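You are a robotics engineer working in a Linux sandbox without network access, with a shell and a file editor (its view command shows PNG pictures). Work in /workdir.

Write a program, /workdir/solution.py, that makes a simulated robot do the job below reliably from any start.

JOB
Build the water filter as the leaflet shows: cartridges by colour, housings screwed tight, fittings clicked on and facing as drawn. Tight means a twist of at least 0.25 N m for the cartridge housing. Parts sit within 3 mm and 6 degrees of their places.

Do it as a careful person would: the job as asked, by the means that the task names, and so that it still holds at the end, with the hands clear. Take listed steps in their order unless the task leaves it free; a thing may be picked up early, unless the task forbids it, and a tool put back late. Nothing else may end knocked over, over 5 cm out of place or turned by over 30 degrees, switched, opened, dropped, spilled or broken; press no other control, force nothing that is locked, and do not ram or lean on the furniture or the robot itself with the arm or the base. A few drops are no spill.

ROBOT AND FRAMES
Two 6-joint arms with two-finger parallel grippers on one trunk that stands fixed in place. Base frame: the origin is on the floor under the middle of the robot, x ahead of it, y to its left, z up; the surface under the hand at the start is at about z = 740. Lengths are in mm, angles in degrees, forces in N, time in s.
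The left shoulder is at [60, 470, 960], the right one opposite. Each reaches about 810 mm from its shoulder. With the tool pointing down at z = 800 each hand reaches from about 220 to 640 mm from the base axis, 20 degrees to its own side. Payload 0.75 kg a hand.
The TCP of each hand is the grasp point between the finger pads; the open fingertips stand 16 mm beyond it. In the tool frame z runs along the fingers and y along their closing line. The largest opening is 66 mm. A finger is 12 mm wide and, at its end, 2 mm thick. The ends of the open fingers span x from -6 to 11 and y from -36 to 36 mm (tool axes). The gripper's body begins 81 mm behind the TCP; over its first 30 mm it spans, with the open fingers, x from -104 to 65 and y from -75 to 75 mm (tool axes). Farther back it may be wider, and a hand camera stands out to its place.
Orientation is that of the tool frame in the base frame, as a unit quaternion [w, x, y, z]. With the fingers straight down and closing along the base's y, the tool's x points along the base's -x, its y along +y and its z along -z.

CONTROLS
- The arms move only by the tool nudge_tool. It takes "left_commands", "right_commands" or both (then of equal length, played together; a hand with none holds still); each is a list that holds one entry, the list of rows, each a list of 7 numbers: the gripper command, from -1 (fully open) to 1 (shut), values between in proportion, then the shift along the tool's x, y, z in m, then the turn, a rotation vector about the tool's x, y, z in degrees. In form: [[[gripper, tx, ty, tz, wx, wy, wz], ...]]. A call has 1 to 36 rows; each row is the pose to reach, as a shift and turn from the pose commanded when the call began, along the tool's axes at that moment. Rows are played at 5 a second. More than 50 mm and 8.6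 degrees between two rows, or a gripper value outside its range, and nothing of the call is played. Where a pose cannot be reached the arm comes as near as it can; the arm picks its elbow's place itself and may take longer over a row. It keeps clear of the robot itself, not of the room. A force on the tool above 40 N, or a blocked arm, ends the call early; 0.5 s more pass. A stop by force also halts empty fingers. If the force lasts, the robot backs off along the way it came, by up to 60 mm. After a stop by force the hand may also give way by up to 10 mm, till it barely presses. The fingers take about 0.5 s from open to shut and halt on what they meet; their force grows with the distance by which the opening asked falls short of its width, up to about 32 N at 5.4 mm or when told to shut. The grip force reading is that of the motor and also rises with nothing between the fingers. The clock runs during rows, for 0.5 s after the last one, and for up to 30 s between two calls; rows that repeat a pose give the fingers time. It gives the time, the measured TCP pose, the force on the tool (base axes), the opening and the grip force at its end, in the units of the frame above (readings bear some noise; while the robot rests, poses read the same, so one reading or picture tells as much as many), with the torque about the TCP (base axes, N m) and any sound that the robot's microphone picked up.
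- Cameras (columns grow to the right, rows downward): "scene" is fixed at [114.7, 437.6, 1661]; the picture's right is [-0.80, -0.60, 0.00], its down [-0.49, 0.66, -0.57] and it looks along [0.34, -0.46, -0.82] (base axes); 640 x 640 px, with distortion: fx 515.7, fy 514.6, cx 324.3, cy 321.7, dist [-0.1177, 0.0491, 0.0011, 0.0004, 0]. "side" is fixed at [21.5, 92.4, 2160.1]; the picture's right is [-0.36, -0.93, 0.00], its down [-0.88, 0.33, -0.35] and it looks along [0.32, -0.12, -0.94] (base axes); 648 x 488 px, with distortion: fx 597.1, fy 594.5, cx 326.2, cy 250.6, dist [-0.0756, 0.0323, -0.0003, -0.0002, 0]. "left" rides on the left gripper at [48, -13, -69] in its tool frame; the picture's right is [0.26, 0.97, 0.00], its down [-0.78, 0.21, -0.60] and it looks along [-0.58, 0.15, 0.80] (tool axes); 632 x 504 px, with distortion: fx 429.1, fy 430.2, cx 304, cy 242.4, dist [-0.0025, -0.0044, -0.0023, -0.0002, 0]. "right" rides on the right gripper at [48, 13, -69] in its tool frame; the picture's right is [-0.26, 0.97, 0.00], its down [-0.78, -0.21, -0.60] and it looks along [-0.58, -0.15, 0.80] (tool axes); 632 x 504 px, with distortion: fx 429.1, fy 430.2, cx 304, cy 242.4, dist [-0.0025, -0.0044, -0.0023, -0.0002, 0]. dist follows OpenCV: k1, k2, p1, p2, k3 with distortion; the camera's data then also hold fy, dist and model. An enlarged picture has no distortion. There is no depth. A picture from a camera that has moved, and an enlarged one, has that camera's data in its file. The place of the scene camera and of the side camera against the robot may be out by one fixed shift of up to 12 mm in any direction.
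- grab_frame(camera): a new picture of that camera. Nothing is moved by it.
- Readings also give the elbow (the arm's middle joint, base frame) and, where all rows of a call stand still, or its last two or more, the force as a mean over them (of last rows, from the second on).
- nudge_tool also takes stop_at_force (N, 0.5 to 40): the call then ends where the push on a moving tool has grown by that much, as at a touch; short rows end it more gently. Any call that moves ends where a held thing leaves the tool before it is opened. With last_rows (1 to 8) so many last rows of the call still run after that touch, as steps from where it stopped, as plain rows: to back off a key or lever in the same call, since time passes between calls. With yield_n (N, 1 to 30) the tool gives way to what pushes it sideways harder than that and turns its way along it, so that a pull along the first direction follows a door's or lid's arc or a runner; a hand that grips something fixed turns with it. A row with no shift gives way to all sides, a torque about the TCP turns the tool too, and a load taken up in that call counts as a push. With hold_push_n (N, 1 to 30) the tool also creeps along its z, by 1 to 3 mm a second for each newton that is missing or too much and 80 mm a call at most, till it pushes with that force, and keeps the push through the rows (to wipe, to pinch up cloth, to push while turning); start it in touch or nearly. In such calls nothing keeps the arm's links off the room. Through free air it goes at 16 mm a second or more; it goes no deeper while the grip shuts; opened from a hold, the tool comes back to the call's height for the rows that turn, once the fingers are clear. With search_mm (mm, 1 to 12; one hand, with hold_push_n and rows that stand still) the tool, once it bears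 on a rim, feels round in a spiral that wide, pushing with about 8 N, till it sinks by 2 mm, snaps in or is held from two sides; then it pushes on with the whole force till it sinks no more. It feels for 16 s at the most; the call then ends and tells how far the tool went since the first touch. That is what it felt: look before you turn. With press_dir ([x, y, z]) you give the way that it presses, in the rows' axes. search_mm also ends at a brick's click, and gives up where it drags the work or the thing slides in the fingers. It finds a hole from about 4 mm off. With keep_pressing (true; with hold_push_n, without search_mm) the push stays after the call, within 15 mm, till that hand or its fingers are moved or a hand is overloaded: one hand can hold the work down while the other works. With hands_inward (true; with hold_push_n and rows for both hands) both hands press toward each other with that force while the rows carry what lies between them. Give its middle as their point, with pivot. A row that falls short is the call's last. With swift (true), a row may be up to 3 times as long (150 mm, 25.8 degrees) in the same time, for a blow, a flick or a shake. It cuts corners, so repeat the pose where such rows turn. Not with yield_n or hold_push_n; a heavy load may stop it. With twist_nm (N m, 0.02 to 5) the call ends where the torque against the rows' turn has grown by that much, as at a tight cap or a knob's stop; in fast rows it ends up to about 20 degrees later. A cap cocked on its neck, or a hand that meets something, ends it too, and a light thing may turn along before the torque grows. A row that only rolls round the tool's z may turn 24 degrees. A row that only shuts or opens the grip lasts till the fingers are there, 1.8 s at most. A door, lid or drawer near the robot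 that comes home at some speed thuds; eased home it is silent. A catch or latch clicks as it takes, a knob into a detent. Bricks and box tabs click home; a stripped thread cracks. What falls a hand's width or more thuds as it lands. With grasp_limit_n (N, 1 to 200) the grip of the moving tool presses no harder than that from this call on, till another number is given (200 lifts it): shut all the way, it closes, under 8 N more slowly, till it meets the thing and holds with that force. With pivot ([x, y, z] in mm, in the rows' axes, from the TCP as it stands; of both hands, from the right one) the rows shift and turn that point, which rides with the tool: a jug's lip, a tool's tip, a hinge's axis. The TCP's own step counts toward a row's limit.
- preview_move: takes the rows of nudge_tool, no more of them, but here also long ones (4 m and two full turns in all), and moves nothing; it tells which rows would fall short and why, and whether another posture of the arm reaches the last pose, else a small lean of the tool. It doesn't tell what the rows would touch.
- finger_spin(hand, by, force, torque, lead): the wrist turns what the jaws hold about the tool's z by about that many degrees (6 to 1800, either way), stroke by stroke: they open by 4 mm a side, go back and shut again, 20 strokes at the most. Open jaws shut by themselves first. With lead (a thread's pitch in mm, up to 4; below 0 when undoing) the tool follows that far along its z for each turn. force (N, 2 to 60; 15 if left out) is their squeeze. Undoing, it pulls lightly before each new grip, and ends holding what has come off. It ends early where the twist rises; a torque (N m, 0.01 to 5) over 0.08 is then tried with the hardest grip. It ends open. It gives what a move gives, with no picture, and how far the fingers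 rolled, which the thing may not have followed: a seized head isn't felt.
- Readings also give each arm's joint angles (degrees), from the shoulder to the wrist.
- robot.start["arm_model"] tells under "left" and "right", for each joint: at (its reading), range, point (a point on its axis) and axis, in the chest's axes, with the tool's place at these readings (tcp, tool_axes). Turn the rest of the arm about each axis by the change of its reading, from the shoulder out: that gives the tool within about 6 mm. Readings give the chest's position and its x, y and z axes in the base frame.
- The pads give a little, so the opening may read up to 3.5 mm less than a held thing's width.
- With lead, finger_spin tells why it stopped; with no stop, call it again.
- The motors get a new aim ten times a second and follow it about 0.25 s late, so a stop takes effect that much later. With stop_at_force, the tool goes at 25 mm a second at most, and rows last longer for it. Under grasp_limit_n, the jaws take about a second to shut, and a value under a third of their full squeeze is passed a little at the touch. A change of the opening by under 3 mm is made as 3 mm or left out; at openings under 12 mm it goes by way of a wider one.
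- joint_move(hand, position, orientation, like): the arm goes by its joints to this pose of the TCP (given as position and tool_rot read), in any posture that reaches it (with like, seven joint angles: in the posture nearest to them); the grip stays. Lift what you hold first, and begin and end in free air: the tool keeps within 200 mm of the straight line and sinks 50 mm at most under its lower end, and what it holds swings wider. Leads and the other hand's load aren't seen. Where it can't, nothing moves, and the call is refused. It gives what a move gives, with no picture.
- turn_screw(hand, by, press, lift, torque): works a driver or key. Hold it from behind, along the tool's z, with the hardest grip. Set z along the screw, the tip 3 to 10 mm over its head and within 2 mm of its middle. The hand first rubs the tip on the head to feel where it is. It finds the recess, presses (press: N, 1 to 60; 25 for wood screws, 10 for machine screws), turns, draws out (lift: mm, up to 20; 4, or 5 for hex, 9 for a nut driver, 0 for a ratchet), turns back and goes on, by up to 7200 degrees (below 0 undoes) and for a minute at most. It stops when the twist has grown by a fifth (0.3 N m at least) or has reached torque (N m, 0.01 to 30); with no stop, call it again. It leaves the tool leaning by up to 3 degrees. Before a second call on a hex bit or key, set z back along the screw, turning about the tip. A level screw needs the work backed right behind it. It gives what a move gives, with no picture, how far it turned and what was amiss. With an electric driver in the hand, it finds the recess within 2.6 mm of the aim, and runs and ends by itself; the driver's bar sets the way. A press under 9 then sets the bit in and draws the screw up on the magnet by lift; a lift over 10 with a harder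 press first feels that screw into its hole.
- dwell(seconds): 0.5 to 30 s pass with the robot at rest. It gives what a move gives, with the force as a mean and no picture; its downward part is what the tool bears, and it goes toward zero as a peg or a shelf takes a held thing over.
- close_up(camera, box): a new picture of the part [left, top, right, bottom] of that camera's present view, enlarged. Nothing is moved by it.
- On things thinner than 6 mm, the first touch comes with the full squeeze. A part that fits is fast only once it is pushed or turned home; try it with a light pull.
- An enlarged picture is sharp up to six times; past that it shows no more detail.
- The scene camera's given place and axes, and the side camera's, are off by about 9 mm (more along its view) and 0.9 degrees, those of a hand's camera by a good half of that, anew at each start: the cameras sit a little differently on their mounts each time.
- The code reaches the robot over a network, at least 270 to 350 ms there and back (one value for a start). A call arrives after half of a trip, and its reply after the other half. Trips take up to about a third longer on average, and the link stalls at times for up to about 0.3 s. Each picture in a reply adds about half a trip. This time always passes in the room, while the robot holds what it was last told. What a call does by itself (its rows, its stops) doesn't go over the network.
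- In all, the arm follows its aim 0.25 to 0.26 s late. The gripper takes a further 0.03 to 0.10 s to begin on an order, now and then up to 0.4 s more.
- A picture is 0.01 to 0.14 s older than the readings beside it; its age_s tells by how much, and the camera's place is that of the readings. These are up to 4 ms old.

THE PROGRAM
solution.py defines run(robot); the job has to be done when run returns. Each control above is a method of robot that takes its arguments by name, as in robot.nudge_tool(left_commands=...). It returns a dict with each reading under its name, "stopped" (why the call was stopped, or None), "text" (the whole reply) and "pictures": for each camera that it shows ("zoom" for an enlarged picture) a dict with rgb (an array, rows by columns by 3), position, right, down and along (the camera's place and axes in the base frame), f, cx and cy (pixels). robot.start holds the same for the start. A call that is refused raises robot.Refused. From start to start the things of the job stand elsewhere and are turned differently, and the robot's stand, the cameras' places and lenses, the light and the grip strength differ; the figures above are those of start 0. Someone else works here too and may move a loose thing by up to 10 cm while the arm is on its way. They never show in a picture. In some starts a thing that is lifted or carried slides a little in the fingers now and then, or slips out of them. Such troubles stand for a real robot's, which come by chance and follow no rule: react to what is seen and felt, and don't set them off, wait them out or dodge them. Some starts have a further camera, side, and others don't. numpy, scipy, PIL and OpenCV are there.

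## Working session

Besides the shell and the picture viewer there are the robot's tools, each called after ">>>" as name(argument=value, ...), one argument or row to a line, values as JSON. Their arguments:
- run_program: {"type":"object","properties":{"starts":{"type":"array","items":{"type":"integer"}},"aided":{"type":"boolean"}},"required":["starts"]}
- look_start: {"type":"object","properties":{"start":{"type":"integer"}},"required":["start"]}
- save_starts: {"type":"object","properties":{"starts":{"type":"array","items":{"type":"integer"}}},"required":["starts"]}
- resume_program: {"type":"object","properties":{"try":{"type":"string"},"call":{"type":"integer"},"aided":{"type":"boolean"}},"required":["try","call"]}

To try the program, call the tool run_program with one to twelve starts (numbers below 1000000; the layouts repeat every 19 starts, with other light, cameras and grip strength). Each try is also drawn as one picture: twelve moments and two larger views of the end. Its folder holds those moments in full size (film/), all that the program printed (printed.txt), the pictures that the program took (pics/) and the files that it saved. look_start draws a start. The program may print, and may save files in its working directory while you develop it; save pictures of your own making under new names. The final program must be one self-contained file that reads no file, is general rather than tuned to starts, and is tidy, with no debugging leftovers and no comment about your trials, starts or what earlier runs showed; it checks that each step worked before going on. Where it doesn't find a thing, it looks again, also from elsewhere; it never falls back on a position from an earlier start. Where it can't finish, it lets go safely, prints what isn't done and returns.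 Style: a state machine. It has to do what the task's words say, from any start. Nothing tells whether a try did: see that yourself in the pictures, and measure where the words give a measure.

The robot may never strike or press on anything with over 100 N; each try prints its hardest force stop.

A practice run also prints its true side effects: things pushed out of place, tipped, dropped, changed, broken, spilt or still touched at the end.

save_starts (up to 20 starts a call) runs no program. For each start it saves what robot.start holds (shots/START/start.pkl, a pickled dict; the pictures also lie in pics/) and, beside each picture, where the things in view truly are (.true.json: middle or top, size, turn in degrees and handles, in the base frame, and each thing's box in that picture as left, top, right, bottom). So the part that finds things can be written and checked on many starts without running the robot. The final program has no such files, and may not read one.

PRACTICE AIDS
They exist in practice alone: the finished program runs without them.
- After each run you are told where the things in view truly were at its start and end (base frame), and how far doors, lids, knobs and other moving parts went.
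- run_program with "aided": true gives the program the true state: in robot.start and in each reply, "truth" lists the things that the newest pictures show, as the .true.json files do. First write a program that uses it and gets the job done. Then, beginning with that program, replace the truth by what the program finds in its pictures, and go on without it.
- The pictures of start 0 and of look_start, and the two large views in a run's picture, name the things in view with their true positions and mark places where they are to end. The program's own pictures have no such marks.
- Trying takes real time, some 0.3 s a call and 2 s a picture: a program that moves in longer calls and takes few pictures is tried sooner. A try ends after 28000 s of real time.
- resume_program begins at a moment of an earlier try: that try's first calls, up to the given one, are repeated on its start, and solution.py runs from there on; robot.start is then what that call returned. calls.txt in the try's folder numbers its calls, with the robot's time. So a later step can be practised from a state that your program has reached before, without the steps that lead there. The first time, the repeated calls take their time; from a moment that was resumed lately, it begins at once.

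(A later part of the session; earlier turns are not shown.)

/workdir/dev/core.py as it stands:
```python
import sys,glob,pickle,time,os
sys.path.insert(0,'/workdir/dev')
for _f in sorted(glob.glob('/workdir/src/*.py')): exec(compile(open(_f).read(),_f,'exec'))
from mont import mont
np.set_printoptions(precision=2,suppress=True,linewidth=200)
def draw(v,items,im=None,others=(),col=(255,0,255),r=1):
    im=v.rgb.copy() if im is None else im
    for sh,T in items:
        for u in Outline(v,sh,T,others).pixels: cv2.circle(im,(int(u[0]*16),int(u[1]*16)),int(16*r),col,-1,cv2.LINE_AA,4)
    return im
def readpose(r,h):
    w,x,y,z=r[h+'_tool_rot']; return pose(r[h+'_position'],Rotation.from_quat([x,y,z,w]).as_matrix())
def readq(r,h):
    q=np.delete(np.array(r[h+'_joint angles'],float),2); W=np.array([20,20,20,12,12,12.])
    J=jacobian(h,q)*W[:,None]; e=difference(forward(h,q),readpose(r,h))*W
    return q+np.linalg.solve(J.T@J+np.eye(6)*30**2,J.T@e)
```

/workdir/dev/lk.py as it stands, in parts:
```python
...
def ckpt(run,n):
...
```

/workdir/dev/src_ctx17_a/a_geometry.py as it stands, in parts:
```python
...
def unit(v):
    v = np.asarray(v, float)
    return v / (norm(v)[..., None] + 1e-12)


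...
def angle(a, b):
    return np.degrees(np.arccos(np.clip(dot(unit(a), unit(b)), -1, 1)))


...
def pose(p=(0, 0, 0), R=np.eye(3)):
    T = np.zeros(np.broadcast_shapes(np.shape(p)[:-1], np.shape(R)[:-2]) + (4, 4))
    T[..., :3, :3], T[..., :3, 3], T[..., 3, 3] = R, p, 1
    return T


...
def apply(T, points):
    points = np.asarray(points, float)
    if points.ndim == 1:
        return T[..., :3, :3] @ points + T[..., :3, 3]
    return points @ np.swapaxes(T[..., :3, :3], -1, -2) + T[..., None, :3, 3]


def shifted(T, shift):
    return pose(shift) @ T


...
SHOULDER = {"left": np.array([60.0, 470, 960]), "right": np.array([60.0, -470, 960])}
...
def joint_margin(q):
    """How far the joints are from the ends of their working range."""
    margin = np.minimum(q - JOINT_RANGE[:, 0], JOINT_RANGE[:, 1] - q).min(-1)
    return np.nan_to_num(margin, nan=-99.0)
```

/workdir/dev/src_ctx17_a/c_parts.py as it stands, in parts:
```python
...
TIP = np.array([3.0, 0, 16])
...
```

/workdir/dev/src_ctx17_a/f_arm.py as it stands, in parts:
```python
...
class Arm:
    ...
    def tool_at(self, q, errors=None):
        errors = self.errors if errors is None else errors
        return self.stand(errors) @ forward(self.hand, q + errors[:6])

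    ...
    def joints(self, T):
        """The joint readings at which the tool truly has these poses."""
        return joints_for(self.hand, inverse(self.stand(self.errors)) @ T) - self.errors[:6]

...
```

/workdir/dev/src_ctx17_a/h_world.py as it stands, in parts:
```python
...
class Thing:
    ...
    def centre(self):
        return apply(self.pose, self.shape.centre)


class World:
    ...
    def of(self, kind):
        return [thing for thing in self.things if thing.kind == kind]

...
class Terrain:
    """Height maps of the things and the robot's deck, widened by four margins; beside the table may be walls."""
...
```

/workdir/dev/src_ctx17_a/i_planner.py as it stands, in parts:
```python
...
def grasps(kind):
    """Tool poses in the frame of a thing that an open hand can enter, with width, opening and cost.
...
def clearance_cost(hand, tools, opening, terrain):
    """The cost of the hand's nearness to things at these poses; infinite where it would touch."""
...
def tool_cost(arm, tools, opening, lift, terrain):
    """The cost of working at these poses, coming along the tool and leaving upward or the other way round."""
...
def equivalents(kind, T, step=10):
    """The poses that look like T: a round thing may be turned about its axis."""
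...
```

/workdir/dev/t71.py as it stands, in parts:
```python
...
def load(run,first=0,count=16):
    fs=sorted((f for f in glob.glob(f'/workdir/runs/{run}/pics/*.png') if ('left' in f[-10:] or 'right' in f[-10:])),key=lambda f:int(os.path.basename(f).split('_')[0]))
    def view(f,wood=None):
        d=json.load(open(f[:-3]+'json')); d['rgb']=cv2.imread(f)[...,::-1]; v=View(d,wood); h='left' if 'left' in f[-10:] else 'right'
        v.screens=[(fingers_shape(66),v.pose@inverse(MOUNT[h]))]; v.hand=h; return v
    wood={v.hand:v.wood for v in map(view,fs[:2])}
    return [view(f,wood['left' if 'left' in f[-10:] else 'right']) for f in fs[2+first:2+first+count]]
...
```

>>> run_program(
  starts=[116,117,128,129,130,131,132,133],
)

```text
start 116: the program ran to its end; ended at 2664 s after 1070 calls; force stops 0; side effects: none; picture: runs/062_start116/film.png
truly, at the start (base frame, mm): water filter base middle [540.0, 0.0, 770.0], turned -90.0 degrees; housing seal middle [589.0, 420.0, 766.0], turned -70.0 degrees; sediment cartridge middle [448.0, 234.0, 782.0], turned 110.0 degrees; cartridge plug middle [350.0, 323.0, 750.0], turned 119.0 degrees; housing seal middle [612.0, 356.0, 766.0], turned -70.0 degrees; carbon cartridge middle [336.0, 159.0, 782.0], turned 112.0 degrees; cartridge plug middle [420.0, 436.0, 750.0], turned 4.0 degrees; housing seal middle [635.0, 292.0, 766.0], turned -70.0 degrees; resin cartridge middle [330.0, 401.0, 782.0], turned 150.0 degrees; cartridge plug middle [387.0, 104.0, 750.0], turned 102.0 degrees; inlet strainer middle [415.0, 306.0, 751.0], turned -17.0 degrees; chrome collar middle [323.0, -59.0, 744.0], turned -80.0 degrees; chrome collar middle [415.0, -89.0, 744.0], turned 157.0 degrees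; cartridge housing middle [603.0, -257.0, 768.0], turned 78.0 degrees; cartridge housing middle [653.0, -423.0, 768.0], turned -179.0 degrees; cartridge housing middle [501.0, -232.0, 768.0], turned -11.0 degrees
truly, at the end (base frame, mm): water filter base middle [539.0, -1.0, 770.0], turned -90.0 degrees; housing seal middle [540.0, 83.0, 772.0], turned -31.0 degrees; sediment cartridge middle [540.0, 83.0, 827.0], turned 89.0 degrees; cartridge plug middle [539.0, -1.0, 870.0], turned -162.0 degrees; housing seal middle [539.0, -85.0, 772.0], turned -74.0 degrees; carbon cartridge middle [539.0, -1.0, 827.0], turned -159.0 degrees; cartridge plug middle [540.0, 83.0, 870.0], turned 55.0 degrees; housing seal middle [539.0, -1.0, 772.0], turned -54.0 degrees; resin cartridge middle [539.0, -85.0, 827.0], turned 20.0 degrees; cartridge plug middle [539.0, -85.0, 870.0], turned 92.0 degrees; inlet strainer middle [570.0, 151.0, 783.0], turned 13.0 degrees; chrome collar middle [508.0, -153.0, 774.0], turned 31.0 degrees; chrome collar middle [569.0, -153.0, 774.0], turned 138.0 degrees; cartridge housing middle [540.0, 83.0, 831.0], turned 84.0 degrees; cartridge housing middle [539.0, -1.0, 831.0], turned 170.0 degrees; cartridge housing middle [539.0, -85.0, 831.0], turned -136.0 degrees
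A housing is tight with 0.60 N m.
A housing is tight with 0.48 N m.
A housing is tight with 1.10 N m.
The elbow has clicked on, 0.6 degrees off its line.
The gauge has clicked on, 0.2 degrees off its line.
The faucet has clicked on, 0.8 degrees off its line.
The water filter is built.
seated 19 of 19 calls 1070

start 117: the program ran to its end; ended at 3857 s after 1576 calls; force stops 0; side effects: none; picture: runs/062_start117/film.png
truly, at the start (base frame, mm): water filter base middle [540.0, 50.0, 770.0], turned -90.0 degrees; housing seal middle [564.0, 426.0, 766.0], turned -92.0 degrees; sediment cartridge middle [386.0, 279.0, 782.0], turned -96.0 degrees; cartridge plug middle [633.0, 529.0, 750.0], turned 112.0 degrees; housing seal middle [562.0, 358.0, 766.0], turned -92.0 degrees; carbon cartridge middle [380.0, 121.0, 782.0], turned -83.0 degrees; cartridge plug middle [323.0, 395.0, 750.0], turned 0.0 degrees; housing seal middle [560.0, 290.0, 766.0], turned -92.0 degrees; resin cartridge middle [423.0, 350.0, 782.0], turned -30.0 degrees; cartridge plug middle [437.0, 188.0, 750.0], turned 31.0 degrees; inlet strainer middle [417.0, 451.0, 751.0], turned -6.0 degrees; chrome collar middle [315.0, -30.0, 744.0], turned 29.0 degrees; chrome collar middle [346.0, -254.0, 744.0], turned 80.0 degrees; cartridge housing middle [671.0, -147.0, 768.0], turned -76.0 degrees; cartridge housing middle [675.0, -308.0, 768.0], turned 157.0 degrees; cartridge housing middle [520.0, -209.0, 768.0], turned -35.0 degrees
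truly, at the end (base frame, mm): water filter base middle [539.0, 49.0, 770.0], turned -91.0 degrees; housing seal middle [538.0, -34.0, 772.0], turned -75.0 degrees; sediment cartridge middle [540.0, 133.0, 827.0], turned -147.0 degrees; cartridge plug middle [540.0, 132.0, 870.0], turned 41.0 degrees; housing seal middle [539.0, 49.0, 772.0], turned -62.0 degrees; carbon cartridge middle [539.0, 49.0, 827.0], turned 37.0 degrees; housing seal middle [540.0, 133.0, 772.0], turned -165.0 degrees; resin cartridge middle [538.0, -34.0, 827.0], turned 121.0 degrees; cartridge plug middle [538.0, -34.0, 870.0], turned 42.0 degrees; inlet strainer middle [417.0, 451.0, 751.0], turned -6.0 degrees; chrome collar middle [315.0, -30.0, 744.0], turned 29.0 degrees; cartridge housing middle [743.0, -104.0, 767.0], turned -164.0 degrees; cartridge housing middle [538.0, -35.0, 831.0], turned -179.0 degrees; cartridge housing middle [539.0, 49.0, 831.0], turned 171.0 degrees; inlet elbow middle [316.0, 152.0, 753.0], turned -80.0 degrees; pressure gauge middle [367.0, 223.0, 751.0], turned 119.0 degrees
A housing is tight with 0.69 N m.
A housing is tight with 0.56 N m.
Setback: stopped in row 5 (right hand): the held thing left the tool; the commanded pose is now the measured one.
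Setback: no arm can get at the housing.
Setback: no arm can get at the housing.
Setback: no arm can get at the housing.
Setback: no arm can get at the housing.
Setback: no arm can get at the housing.
Setback: no arm can get at the housing.
Setback: no arm can get at the housing.
Setback: no arm can get at the housing.
Setback: no arm can get at the housing.
Not done: step 5: housing, step 6: strainer, step 7: elbow, step 7: gauge, step 8: collar, step 8: collar, step 9: faucet, step 9: cap.
seated 11 of 19 calls 1576

start 128: the program ran to its end; ended at 2486 s after 1001 calls; force stops 0; side effects: none; picture: runs/062_start128/film.png
truly, at the start (base frame, mm): water filter base middle [490.0, 50.0, 770.0], turned -90.0 degrees; housing seal middle [562.0, 443.0, 766.0], turned -80.0 degrees; sediment cartridge middle [359.0, 231.0, 782.0], turned 21.0 degrees; cartridge plug middle [368.0, 396.0, 750.0], turned 105.0 degrees; housing seal middle [573.0, 376.0, 766.0], turned -80.0 degrees; carbon cartridge middle [321.0, 73.0, 782.0], turned 115.0 degrees; cartridge plug middle [696.0, 451.0, 750.0], turned 18.0 degrees; housing seal middle [585.0, 309.0, 766.0], turned -80.0 degrees; resin cartridge middle [407.0, 292.0, 782.0], turned -163.0 degrees; cartridge plug middle [646.0, 187.0, 750.0], turned 130.0 degrees; inlet strainer middle [307.0, 388.0, 751.0], turned 83.0 degrees; chrome collar middle [314.0, -197.0, 744.0], turned 113.0 degrees; chrome collar middle [595.0, -384.0, 744.0], turned 170.0 degrees; cartridge housing middle [613.0, -151.0, 768.0], turned -23.0 degrees; cartridge housing middle [612.0, -251.0, 768.0], turned -170.0 degrees; cartridge housing middle [420.0, -195.0, 796.0], turned -88.0 degrees
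truly, at the end (base frame, mm): water filter base middle [490.0, 50.0, 770.0], turned -90.0 degrees; housing seal middle [489.0, -34.0, 772.0], turned 118.0 degrees; sediment cartridge middle [492.0, 134.0, 827.0], turned 89.0 degrees; cartridge plug middle [490.0, -35.0, 870.0], turned 141.0 degrees; housing seal middle [491.0, 50.0, 772.0], turned -34.0 degrees; carbon cartridge middle [490.0, 49.0, 827.0], turned 19.0 degrees; cartridge plug middle [491.0, 49.0, 870.0], turned -24.0 degrees; housing seal middle [491.0, 134.0, 772.0], turned 177.0 degrees; resin cartridge middle [490.0, -35.0, 827.0], turned 114.0 degrees; cartridge plug middle [492.0, 133.0, 870.0], turned 119.0 degrees; inlet strainer middle [521.0, 202.0, 783.0], turned 44.0 degrees; chrome collar middle [519.0, -102.0, 774.0], turned -137.0 degrees; chrome collar middle [459.0, -102.0, 774.0], turned 90.0 degrees; cartridge housing middle [491.0, 134.0, 831.0], turned 91.0 degrees; cartridge housing middle [490.0, 50.0, 831.0], turned 171.0 degrees; cartridge housing middle [490.0, -34.0, 831.0], turned 144.0 degrees
Setback: stopped in row 6 (left hand): the held thing left the tool; the commanded pose is now the measured one.
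A housing is tight with 0.49 N m.
A housing is tight with 0.66 N m.
A housing is tight with 0.57 N m.
The elbow has clicked on, 1.0 degrees off its line.
Setback: the gauge has slid in the fingers.
The gauge has clicked on, 0.6 degrees off its line.
The faucet has clicked on, 0.0 degrees off its line.
The water filter is built.
seated 19 of 19 calls 1001

start 129: the program ran to its end; ended at 2838 s after 1132 calls; force stops 0; side effects: none; picture: runs/062_start129/film.png
truly, at the start (base frame, mm): water filter base middle [560.0, -156.0, 770.0], turned -92.0 degrees; housing seal middle [553.0, 269.0, 766.0], turned -74.0 degrees; sediment cartridge middle [315.0, 54.0, 782.0], turned -129.0 degrees; cartridge plug middle [421.0, -83.0, 750.0], turned -29.0 degrees; housing seal middle [572.0, 203.0, 766.0], turned -74.0 degrees; carbon cartridge middle [355.0, -70.0, 782.0], turned -73.0 degrees; cartridge plug middle [456.0, 46.0, 750.0], turned 101.0 degrees; housing seal middle [590.0, 138.0, 766.0], turned -74.0 degrees; resin cartridge middle [392.0, 105.0, 782.0], turned 63.0 degrees; cartridge plug middle [704.0, 130.0, 750.0], turned -174.0 degrees; inlet strainer middle [444.0, -31.0, 751.0], turned 11.0 degrees; chrome collar middle [686.0, -251.0, 744.0], turned 81.0 degrees; chrome collar middle [318.0, -356.0, 744.0], turned -52.0 degrees; cartridge housing middle [595.0, -394.0, 796.0], turned -89.0 degrees; cartridge housing middle [672.0, -521.0, 768.0], turned 57.0 degrees; cartridge housing middle [511.0, -394.0, 796.0], turned -95.0 degrees
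truly, at the end (base frame, mm): water filter base middle [556.0, -157.0, 770.0], turned -92.0 degrees; housing seal middle [556.0, -157.0, 772.0], turned 124.0 degrees; sediment cartridge middle [559.0, -73.0, 827.0], turned -171.0 degrees; cartridge plug middle [559.0, -73.0, 870.0], turned 9.0 degrees; housing seal middle [559.0, -74.0, 772.0], turned -69.0 degrees; carbon cartridge middle [556.0, -157.0, 827.0], turned 148.0 degrees; cartridge plug middle [556.0, -157.0, 870.0], turned 119.0 degrees; housing seal middle [554.0, -241.0, 772.0], turned 165.0 degrees; resin cartridge middle [553.0, -241.0, 827.0], turned 41.0 degrees; cartridge plug middle [554.0, -241.0, 870.0], turned 82.0 degrees; inlet strainer middle [591.0, -6.0, 783.0], turned -24.0 degrees; chrome collar middle [581.0, -310.0, 774.0], turned -81.0 degrees; cartridge housing middle [556.0, -157.0, 831.0], turned -158.0 degrees; cartridge housing middle [553.0, -241.0, 831.0], turned -70.0 degrees; cartridge housing middle [559.0, -73.0, 831.0], turned -163.0 degrees; inlet elbow middle [592.0, 2.0, 792.0], turned -90.0 degrees
Setback: the cap is not where it was.
Setback: stopped in row 6 (right hand): the held thing left the tool; the commanded pose is now the measured one.
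A housing is tight with 0.97 N m.
A housing is tight with 0.44 N m.
A housing is tight with 0.79 N m.
The elbow has clicked on, 1.8 degrees off its line.
The gauge has clicked on, 0.5 degrees off its line.
Setback: stopped in row 6 (right hand): the held thing left the tool; the commanded pose is now the measured one.
The faucet has clicked on, 0.5 degrees off its line.
The water filter is built.
seated 19 of 19 calls 1132

start 130: the program ran to its end; ended at 2443 s after 1013 calls; force stops 0; side effects: none; picture: runs/062_start130/film.png
truly, at the start (base frame, mm): water filter base middle [490.0, -100.0, 770.0], turned -90.0 degrees; housing seal middle [536.0, 280.0, 766.0], turned -91.0 degrees; sediment cartridge middle [366.0, 156.0, 782.0], turned 92.0 degrees; cartridge plug middle [307.0, 238.0, 750.0], turned -126.0 degrees; housing seal middle [535.0, 212.0, 766.0], turned -91.0 degrees; carbon cartridge middle [376.0, -47.0, 782.0], turned -149.0 degrees; cartridge plug middle [409.0, 410.0, 750.0], turned 52.0 degrees; housing seal middle [533.0, 144.0, 766.0], turned -91.0 degrees; resin cartridge middle [396.0, 61.0, 782.0], turned -102.0 degrees; cartridge plug middle [613.0, 15.0, 750.0], turned -75.0 degrees; inlet strainer middle [439.0, 356.0, 751.0], turned 100.0 degrees; chrome collar middle [628.0, -187.0, 744.0], turned 171.0 degrees; chrome collar middle [352.0, -189.0, 744.0], turned -145.0 degrees; cartridge housing middle [566.0, -333.0, 768.0], turned -118.0 degrees; cartridge housing middle [588.0, -565.0, 768.0], turned -53.0 degrees; cartridge housing middle [362.0, -273.0, 796.0], turned -107.0 degrees
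truly, at the end (base frame, mm): water filter base middle [488.0, -100.0, 770.0], turned -90.0 degrees; housing seal middle [488.0, -101.0, 772.0], turned 148.0 degrees; sediment cartridge middle [488.0, -17.0, 827.0], turned 43.0 degrees; cartridge plug middle [489.0, -17.0, 870.0], turned 93.0 degrees; housing seal middle [489.0, -17.0, 772.0], turned -39.0 degrees; carbon cartridge middle [488.0, -101.0, 827.0], turned -41.0 degrees; cartridge plug middle [488.0, -101.0, 870.0], turned -30.0 degrees; housing seal middle [488.0, -184.0, 772.0], turned -123.0 degrees; resin cartridge middle [487.0, -185.0, 827.0], turned -81.0 degrees; cartridge plug middle [487.0, -184.0, 870.0], turned -116.0 degrees; inlet strainer middle [519.0, 52.0, 783.0], turned -39.0 degrees; chrome collar middle [457.0, -252.0, 774.0], turned 172.0 degrees; chrome collar middle [518.0, -252.0, 774.0], turned -65.0 degrees; cartridge housing middle [488.0, -100.0, 831.0], turned 170.0 degrees; cartridge housing middle [488.0, -184.0, 831.0], turned -69.0 degrees; cartridge housing middle [489.0, -16.0, 831.0], turned -53.0 degrees
A housing is tight with 0.74 N m.
A housing is tight with 0.71 N m.
A housing is tight with 0.54 N m.
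The elbow has clicked on, 0.3 degrees off its line.
The gauge has clicked on, 0.1 degrees off its line.
The faucet has clicked on, 0.2 degrees off its line.
The water filter is built.
seated 19 of 19 calls 1013

start 131: the program ran to its end; ended at 2605 s after 1089 calls; force stops 0; side effects: none; picture: runs/062_start131/film.png
truly, at the start (base frame, mm): water filter base middle [540.0, -50.0, 770.0], turned -90.0 degrees; housing seal middle [565.0, 378.0, 766.0], turned -70.0 degrees; sediment cartridge middle [421.0, 204.0, 782.0], turned 172.0 degrees; cartridge plug middle [675.0, 82.0, 750.0], turned -2.0 degrees; housing seal middle [588.0, 314.0, 766.0], turned -70.0 degrees; carbon cartridge middle [440.0, 145.0, 782.0], turned -177.0 degrees; cartridge plug middle [297.0, 148.0, 750.0], turned -57.0 degrees; housing seal middle [611.0, 250.0, 766.0], turned -70.0 degrees; resin cartridge middle [369.0, 334.0, 782.0], turned -133.0 degrees; cartridge plug middle [629.0, 77.0, 750.0], turned -73.0 degrees; inlet strainer middle [451.0, -132.0, 751.0], turned 61.0 degrees; chrome collar middle [441.0, -489.0, 744.0], turned 5.0 degrees; chrome collar middle [435.0, 46.0, 744.0], turned -104.0 degrees; cartridge housing middle [664.0, -285.0, 768.0], turned -108.0 degrees; cartridge housing middle [651.0, -439.0, 768.0], turned 129.0 degrees; cartridge housing middle [530.0, -315.0, 796.0], turned -88.0 degrees
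truly, at the end (base frame, mm): water filter base middle [538.0, -50.0, 770.0], turned -90.0 degrees; housing seal middle [539.0, -50.0, 772.0], turned -73.0 degrees; sediment cartridge middle [539.0, 33.0, 827.0], turned -147.0 degrees; cartridge plug middle [539.0, -51.0, 870.0], turned -22.0 degrees; housing seal middle [539.0, 33.0, 772.0], turned -87.0 degrees; carbon cartridge middle [539.0, -50.0, 827.0], turned 124.0 degrees; cartridge plug middle [540.0, 33.0, 870.0], turned 2.0 degrees; housing seal middle [538.0, -134.0, 772.0], turned -81.0 degrees; resin cartridge middle [538.0, -134.0, 827.0], turned 25.0 degrees; cartridge plug middle [539.0, -134.0, 870.0], turned -112.0 degrees; inlet strainer middle [569.0, 101.0, 783.0], turned 45.0 degrees; chrome collar middle [568.0, -202.0, 774.0], turned 156.0 degrees; chrome collar middle [508.0, -202.0, 774.0], turned -40.0 degrees; cartridge housing middle [538.0, -134.0, 831.0], turned -137.0 degrees; cartridge housing middle [538.0, -50.0, 831.0], turned 177.0 degrees; cartridge housing middle [538.0, 34.0, 831.0], turned -147.0 degrees
Setback: stopped in row 6 (left hand): the held thing left the tool; the commanded pose is now the measured one.
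A housing is tight with 0.81 N m.
A housing is tight with 0.39 N m.
A housing is tight with 0.39 N m.
The elbow has clicked on, 0.5 degrees off its line.
The gauge has clicked on, 0.2 degrees off its line.
The faucet has clicked on, 0.6 degrees off its line.
The water filter is built.
seated 19 of 19 calls 1089

start 132: the program ran to its end; ended at 2700 s after 1089 calls; force stops 0; side effects: none; picture: runs/062_start132/film.png
truly, at the start (base frame, mm): water filter base middle [481.0, 4.0, 770.0], turned -84.0 degrees; housing seal middle [529.0, 389.0, 766.0], turned -90.0 degrees; sediment cartridge middle [293.0, 110.0, 782.0], turned 53.0 degrees; cartridge plug middle [373.0, 48.0, 750.0], turned -120.0 degrees; housing seal middle [529.0, 321.0, 766.0], turned -90.0 degrees; carbon cartridge middle [361.0, 224.0, 782.0], turned -124.0 degrees; cartridge plug middle [299.0, 207.0, 750.0], turned -179.0 degrees; housing seal middle [529.0, 253.0, 766.0], turned -90.0 degrees; resin cartridge middle [379.0, 294.0, 782.0], turned 167.0 degrees; cartridge plug middle [612.0, 282.0, 750.0], turned -63.0 degrees; inlet strainer middle [599.0, 357.0, 748.0], turned -54.0 degrees; chrome collar middle [356.0, -451.0, 744.0], turned 141.0 degrees; chrome collar middle [428.0, -232.0, 744.0], turned 70.0 degrees; cartridge housing middle [624.0, -247.0, 768.0], turned 97.0 degrees; cartridge housing middle [621.0, -435.0, 768.0], turned -159.0 degrees; cartridge housing middle [538.0, -260.0, 796.0], turned -113.0 degrees
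truly, at the end (base frame, mm): water filter base middle [480.0, 4.0, 770.0], turned -84.0 degrees; housing seal middle [471.0, 88.0, 772.0], turned -173.0 degrees; sediment cartridge middle [471.0, 87.0, 827.0], turned -150.0 degrees; cartridge plug middle [488.0, -79.0, 870.0], turned -165.0 degrees; housing seal middle [479.0, 4.0, 772.0], turned -57.0 degrees; carbon cartridge middle [480.0, 4.0, 827.0], turned 23.0 degrees; cartridge plug middle [472.0, 87.0, 870.0], turned -154.0 degrees; housing seal middle [489.0, -80.0, 772.0], turned -75.0 degrees; resin cartridge middle [488.0, -79.0, 827.0], turned 60.0 degrees; cartridge plug middle [480.0, 5.0, 870.0], turned -47.0 degrees; chrome collar middle [465.0, -150.0, 774.0], turned 158.0 degrees; chrome collar middle [525.0, -144.0, 774.0], turned -64.0 degrees; cartridge housing middle [471.0, 88.0, 831.0], turned -154.0 degrees; cartridge housing middle [488.0, -79.0, 831.0], turned -82.0 degrees; cartridge housing middle [480.0, 4.0, 831.0], turned 158.0 degrees; inlet elbow middle [494.0, 167.0, 792.0], turned -84.0 degrees
Setback: stopped in row 6 (left hand): the held thing left the tool; the commanded pose is now the measured one.
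A housing is tight with 0.43 N m.
A housing is tight with 0.67 N m.
A housing is tight with 0.40 N m.
The elbow has clicked on, 0.7 degrees off its line.
The gauge has clicked on, 0.0 degrees off its line.
The faucet has clicked on, 0.4 degrees off its line.
The water filter is built.
seated 19 of 19 calls 1089

start 133: the program ran to its end; ended at 2498 s after 1040 calls; force stops 0; side effects: none; picture: runs/062_start133/film.png
truly, at the start (base frame, mm): water filter base middle [476.0, -105.0, 770.0], turned -91.0 degrees; housing seal middle [561.0, 290.0, 766.0], turned -90.0 degrees; sediment cartridge middle [367.0, -6.0, 782.0], turned -4.0 degrees; cartridge plug middle [366.0, 389.0, 750.0], turned 34.0 degrees; housing seal middle [561.0, 222.0, 766.0], turned -90.0 degrees; carbon cartridge middle [280.0, -57.0, 782.0], turned 133.0 degrees; cartridge plug middle [602.0, -50.0, 750.0], turned 104.0 degrees; housing seal middle [560.0, 154.0, 766.0], turned -90.0 degrees; resin cartridge middle [385.0, 201.0, 782.0], turned 116.0 degrees; cartridge plug middle [602.0, 26.0, 750.0], turned 173.0 degrees; inlet strainer middle [632.0, 155.0, 748.0], turned 127.0 degrees; chrome collar middle [351.0, -156.0, 744.0], turned 79.0 degrees; chrome collar middle [752.0, -374.0, 744.0], turned -45.0 degrees; cartridge housing middle [559.0, -374.0, 796.0], turned -98.0 degrees; cartridge housing middle [573.0, -541.0, 768.0], turned -63.0 degrees; cartridge housing middle [444.0, -333.0, 768.0], turned 60.0 degrees
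truly, at the end (base frame, mm): water filter base middle [465.0, -107.0, 770.0], turned -89.0 degrees; housing seal middle [464.0, -24.0, 772.0], turned -79.0 degrees; sediment cartridge middle [464.0, -23.0, 827.0], turned 47.0 degrees; housing seal middle [465.0, -107.0, 772.0], turned -68.0 degrees; carbon cartridge middle [465.0, -107.0, 827.0], turned -76.0 degrees; cartridge plug middle [464.0, -23.0, 870.0], turned -14.0 degrees; housing seal middle [465.0, -191.0, 772.0], turned 142.0 degrees; resin cartridge middle [466.0, -192.0, 827.0], turned 27.0 degrees; cartridge plug middle [466.0, -192.0, 870.0], turned -176.0 degrees; inlet strainer middle [493.0, 45.0, 783.0], turned 58.0 degrees; chrome collar middle [497.0, -259.0, 774.0], turned -141.0 degrees; chrome collar middle [437.0, -259.0, 774.0], turned 56.0 degrees; cartridge housing middle [464.0, -23.0, 831.0], turned -35.0 degrees; cartridge housing middle [466.0, -191.0, 831.0], turned -118.0 degrees; cartridge housing middle [465.0, -107.0, 831.0], turned -169.0 degrees; inlet elbow middle [493.0, 53.0, 792.0], turned -89.0 degrees
A housing is tight with 0.66 N m.
A housing is tight with 0.56 N m.
A housing is tight with 0.60 N m.
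The elbow has clicked on, 0.3 degrees off its line.
The gauge has clicked on, 0.2 degrees off its line.
The faucet has clicked on, 0.2 degrees off its line.
The water filter is built.
seated 19 of 19 calls 1040
```

```bash
cd /workdir; n=$(grep -n "left the tool" runs/062_start117/log.txt | head -1 | cut -d: -f1); sed -n "$((n-8)),$((n+18))p" runs/062_start117/log.txt | cut -c1-200; grep -h -B7 "!! stopped.*left the tool" runs/06[02]_start1{2,3}*/log.txt | grep -E "TRANSFER|!!" | cut -c1-190; ls runs/062_start117/film
```

```text
 567  1285   jaws 66.0 -> 65.8 [ 0.3 -0.   0.1]
 572  1295   locate q0.84 s0.57 [ 0.4 -0.8 -0.1 -0.  -0.1 -0. ] 
 572  1295   cpu choose 11
 572  1295 TRANSFER housing right from [ 680. -141.  767.] tilt 90 at 58 lean 48 w 50.5 -> table [432.  36. 739.] tilt 0 lean 60 cost 9.5
 574  1314   jaws 62.0 -> 62.4 [0. 0. 0.]
 576  1320   observe housing q0.69 s0.72 n11 [-0.3  1.7 -0.9  0.8  0.2  0.3]
 582  1332   jaws 0 -> 49.9 [0.7 1.2 0.6]
 584  1334   load housing q0.81 s0.70 [-1.  -0.1  0.1  0.1  0.1  0.3] w 49.9
 585  1337    !! stopped in row 5 (right hand): the held thing left the tool; the commanded pose is now the measured one
 585  1337 MISHAP carry stopped in row 5 (right hand): the held thing left the tool; the commanded pose is now the measured one
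 585  1337 RECOVER
 587  1340   jaws 12.0 -> 12.0 [-0.4  0.3 -0. ]
 590  1347   jaws 66.0 -> 66.0 [0.6 0.2 2.6]
 593  1354   locate q0.78 s0.57 [-0.3  0.6  0.   0.   0.2 -0.1] 
 593  1354 SEARCH
 601  1376   locate q0.75 s0.42 [ 0.2  0.  -0.2  0.3 -0.  -0.1] 
 601  1376   check housing False q0.00 s0.00 [0. 0. 0. 0. 0. 0.]
 601  1376   find [('housing', [748.0, -99.0, 767.0])]
 601  1376   find []
 601  1376 FETCH
 602  1381   jaws 0 -> 0.0 [-1.7  0.3 -0.2]
 606  1396   host base q0.00 s0.00 n1 [0. 0. 0. 0. 0. 0.]
 615  1415 SEARCH
 617  1422   jaws 66.0 -> 65.8 [-0.9 -0.1  0.5]
 680  1588   locate q0.92 s2.08 [ 0.3 -0.6  0.2 -0.3 -0.1 -0.1] 
 680  1588   check housing False q0.17 s0.15 [ 0.   0.8 -1.   1.2 -0.6  0. ]
 680  1588   find [('housing', [752.0, -98.0, 766.0])]
 606  1550 TRANSFER housing right from [ 662. -503.  766.] tilt 90 at 56 lean 22 w 50.5 -> SEAT [ 492. -181.  779.] tilt 0 lean 80 cost 5.3
 618  1594    !! stopped in row 1 (right hand): the held thing left the tool; the commanded pose is now the measured one
 121   320 TRANSFER resin left from [409. 286. 783.] tilt 0 at 68 lean 35 w 36 -> SEAT [487. -40. 785.] tilt 0 lean 35 cost 1.0
 128   340    !! stopped in row 6 (left hand): the held thing left the tool; the commanded pose is now the measured one
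 232   587 TRANSFER carbon right from [356. -71. 782.] tilt 0 at 68 lean 15 w 36 -> SEAT [ 560. -157.  785.] tilt 0 lean 15 cost 0.2
 240   608    !! stopped in row 6 (right hand): the held thing left the tool; the commanded pose is now the measured one
 967  2366 TRANSFER faucet right from [ 338. -360.  751.] tilt 96 at 39 lean 36 w 10.8 -> STAND [ 505. -480.  750.] tilt 0 lean 60 cost 9.6
 974  2408    !! stopped in row 6 (right hand): the held thing left the tool; the commanded pose is now the measured one
  98   267 TRANSFER seal left from [605. 255. 767.] tilt 0 at 1 lean 40 w 6 -> SEAT [538. -45. 789.] tilt 0 lean 40 cost 3.0
 106   290    !! stopped in row 6 (left hand): the held thing left the tool; the commanded pose is now the measured one
 201   491 TRANSFER carbon left from [357. 229. 782.] tilt 0 at 68 lean 20 w 36 -> SEAT [479.  10. 785.] tilt 0 lean 20 cost 0.4
 209   516    !! stopped in row 6 (left hand): the held thing left the tool; the commanded pose is now the measured one
00_0s.png
01_85s.png
02_153s.png
03_347s.png
04_669s.png
05_1023s.png
06_1265s.png
07_1732s.png
08_2385s.png
09_3110s.png
10_3449s.png
11_3857s.png
```

```bash
cd /workdir/dev; cat > t82.py <<'E'
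from lk import *
arms,W,seats=ckpt('062_start117',601); H=[t for t in W.of('housing') if not t.seat][0]; a=arms['right']
print(H.pose[:3,3].round(),H.pose[:3,2].round(2),H.centre.round())
for h,k,t,a0,aims,q0,q,ok,F,M in pickle.load(open(glob.glob('/workdir/runs/062_start117/fr.pkl')[0],'rb')):
    if 603<=k<=616: T=arms[h].tool_at(q); print(k,q.round(1),apply(T,TIP).round(1),np.round(F,1),angle(T[:3,2],-Z).round())
ter=Terrain(W,H); holds,_,op,_=grasps('housing')
for sh in (0,5,10,15,20):
    H2=shifted(H.pose,-sh*unit((H.centre-SHOULDER['right'])*[1,1,0])); tools=(equivalents('housing',H2)[:,None]@holds).reshape(-1,4,4)
    q=a.joints(tools); ok=np.isfinite(q).all(1); cl=np.full(len(q),np.inf); cl[ok]=clearance_cost('right',tools[ok],66,ter)
    m=np.where(np.isfinite(cl),joint_margin(q),-99); i=m.argmax(); print(sh,ok.sum(),np.isfinite(cl).sum(),m[i].round(1),q[i].round(),angle(tools[i,:3,2],-Z).round(),np.isfinite(tool_cost(a,tools,66,25,ter)).sum())
print(a.errors.round(1))
E
python3 t82.py; python3 - <<'E'
import pickle
d=pickle.load(open('/workdir/shots/0/start.pkl','rb'))
for j in d['arm_model']['right']['joints'] if 'joints' in d['arm_model']['right'] else d['arm_model']['right']: print(j)
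E
```

```text
[734. -44. 767.] [ 0.24 -0.97  0.  ] [748. -99. 767.]
604 [ 22.9  65.3  44.9  31.9  14.2 143.7] [ 757.  -149.3  821.3] [-9.3 -2.9  2.7] 60.0
605 [ 23.   65.9  46.1  34.4  12.9 141.3] [ 754.2 -150.5  808.8] [-7.1 -1.1  4.3] 60.0
607 [ 23.2  66.7  46.2  37.2  12.2 138.2] [ 752.2 -149.   799.6] [-6.5 -1.1  4. ] 60.0
608 [ 23.   67.   45.3  36.9  12.6 138.5] [ 754.4 -149.5  801.4] [-8.3 -2.1  3.6] 60.0
609 [ 23.1  66.8  46.   37.   12.3 138.4] [ 752.8 -149.5  800.1] [-8.4 -2.1  4.8] 60.0
610 [ 23.2  66.5  46.7  38.9  11.8 137.1] [ 751.9 -148.9  800.8] [-6.5 -1.3  4.8] 60.0
611 [ 23.2  66.7  46.4  38.7  12.2 136.8] [ 751.6 -148.1  799.4] [-7.  -1.3  4.4] 60.0
612 [ 23.3  67.   45.9  38.6  11.9 137. ] [ 752.4 -146.8  799.6] [-6.9 -1.1  3.6] 60.0
613 [ 23.3  67.5  45.8  38.6  12.  137. ] [ 751.1 -147.3  793.1] [-8.7 -2.1  9. ] 60.0
614 [ 22.6  57.6  67.9 126.7  10.   48.2] [ 711.7 -174.4  786.2] [ 5.6  5.1 -6. ] 59.0
615 [ 22.5  48.8  76.8 128.   10.2  46.8] [ 693.4 -182.9  828.8] [ 6.8  4.9 -4.1] 59.0
616 [15.1 30.  95.5 88.5 37.1 -7.6] [ 597.2 -196.   910.8] [ 5.   2.3 -1.9] 61.0
0 0 0 -99.0 [34. nan nan nan nan nan] 61.0 0
5 0 0 -99.0 [34. nan nan nan nan nan] 61.0 0
10 0 0 -99.0 [34. nan nan nan nan nan] 61.0 0
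15 0 0 -99.0 [34. nan nan nan nan nan] 61.0 0
20 0 0 -99.0 [34. nan nan nan nan nan] 61.0 0
[ 0.   0.5 -0.2  0.7 -2.9  0.5 -5.6 -5.4  2.7  0.4  0.1  0.1  0.2  0.5  1.9  0.2 -0.   0. ]
at
range
point
axis
slides
tcp
tool_axes
```

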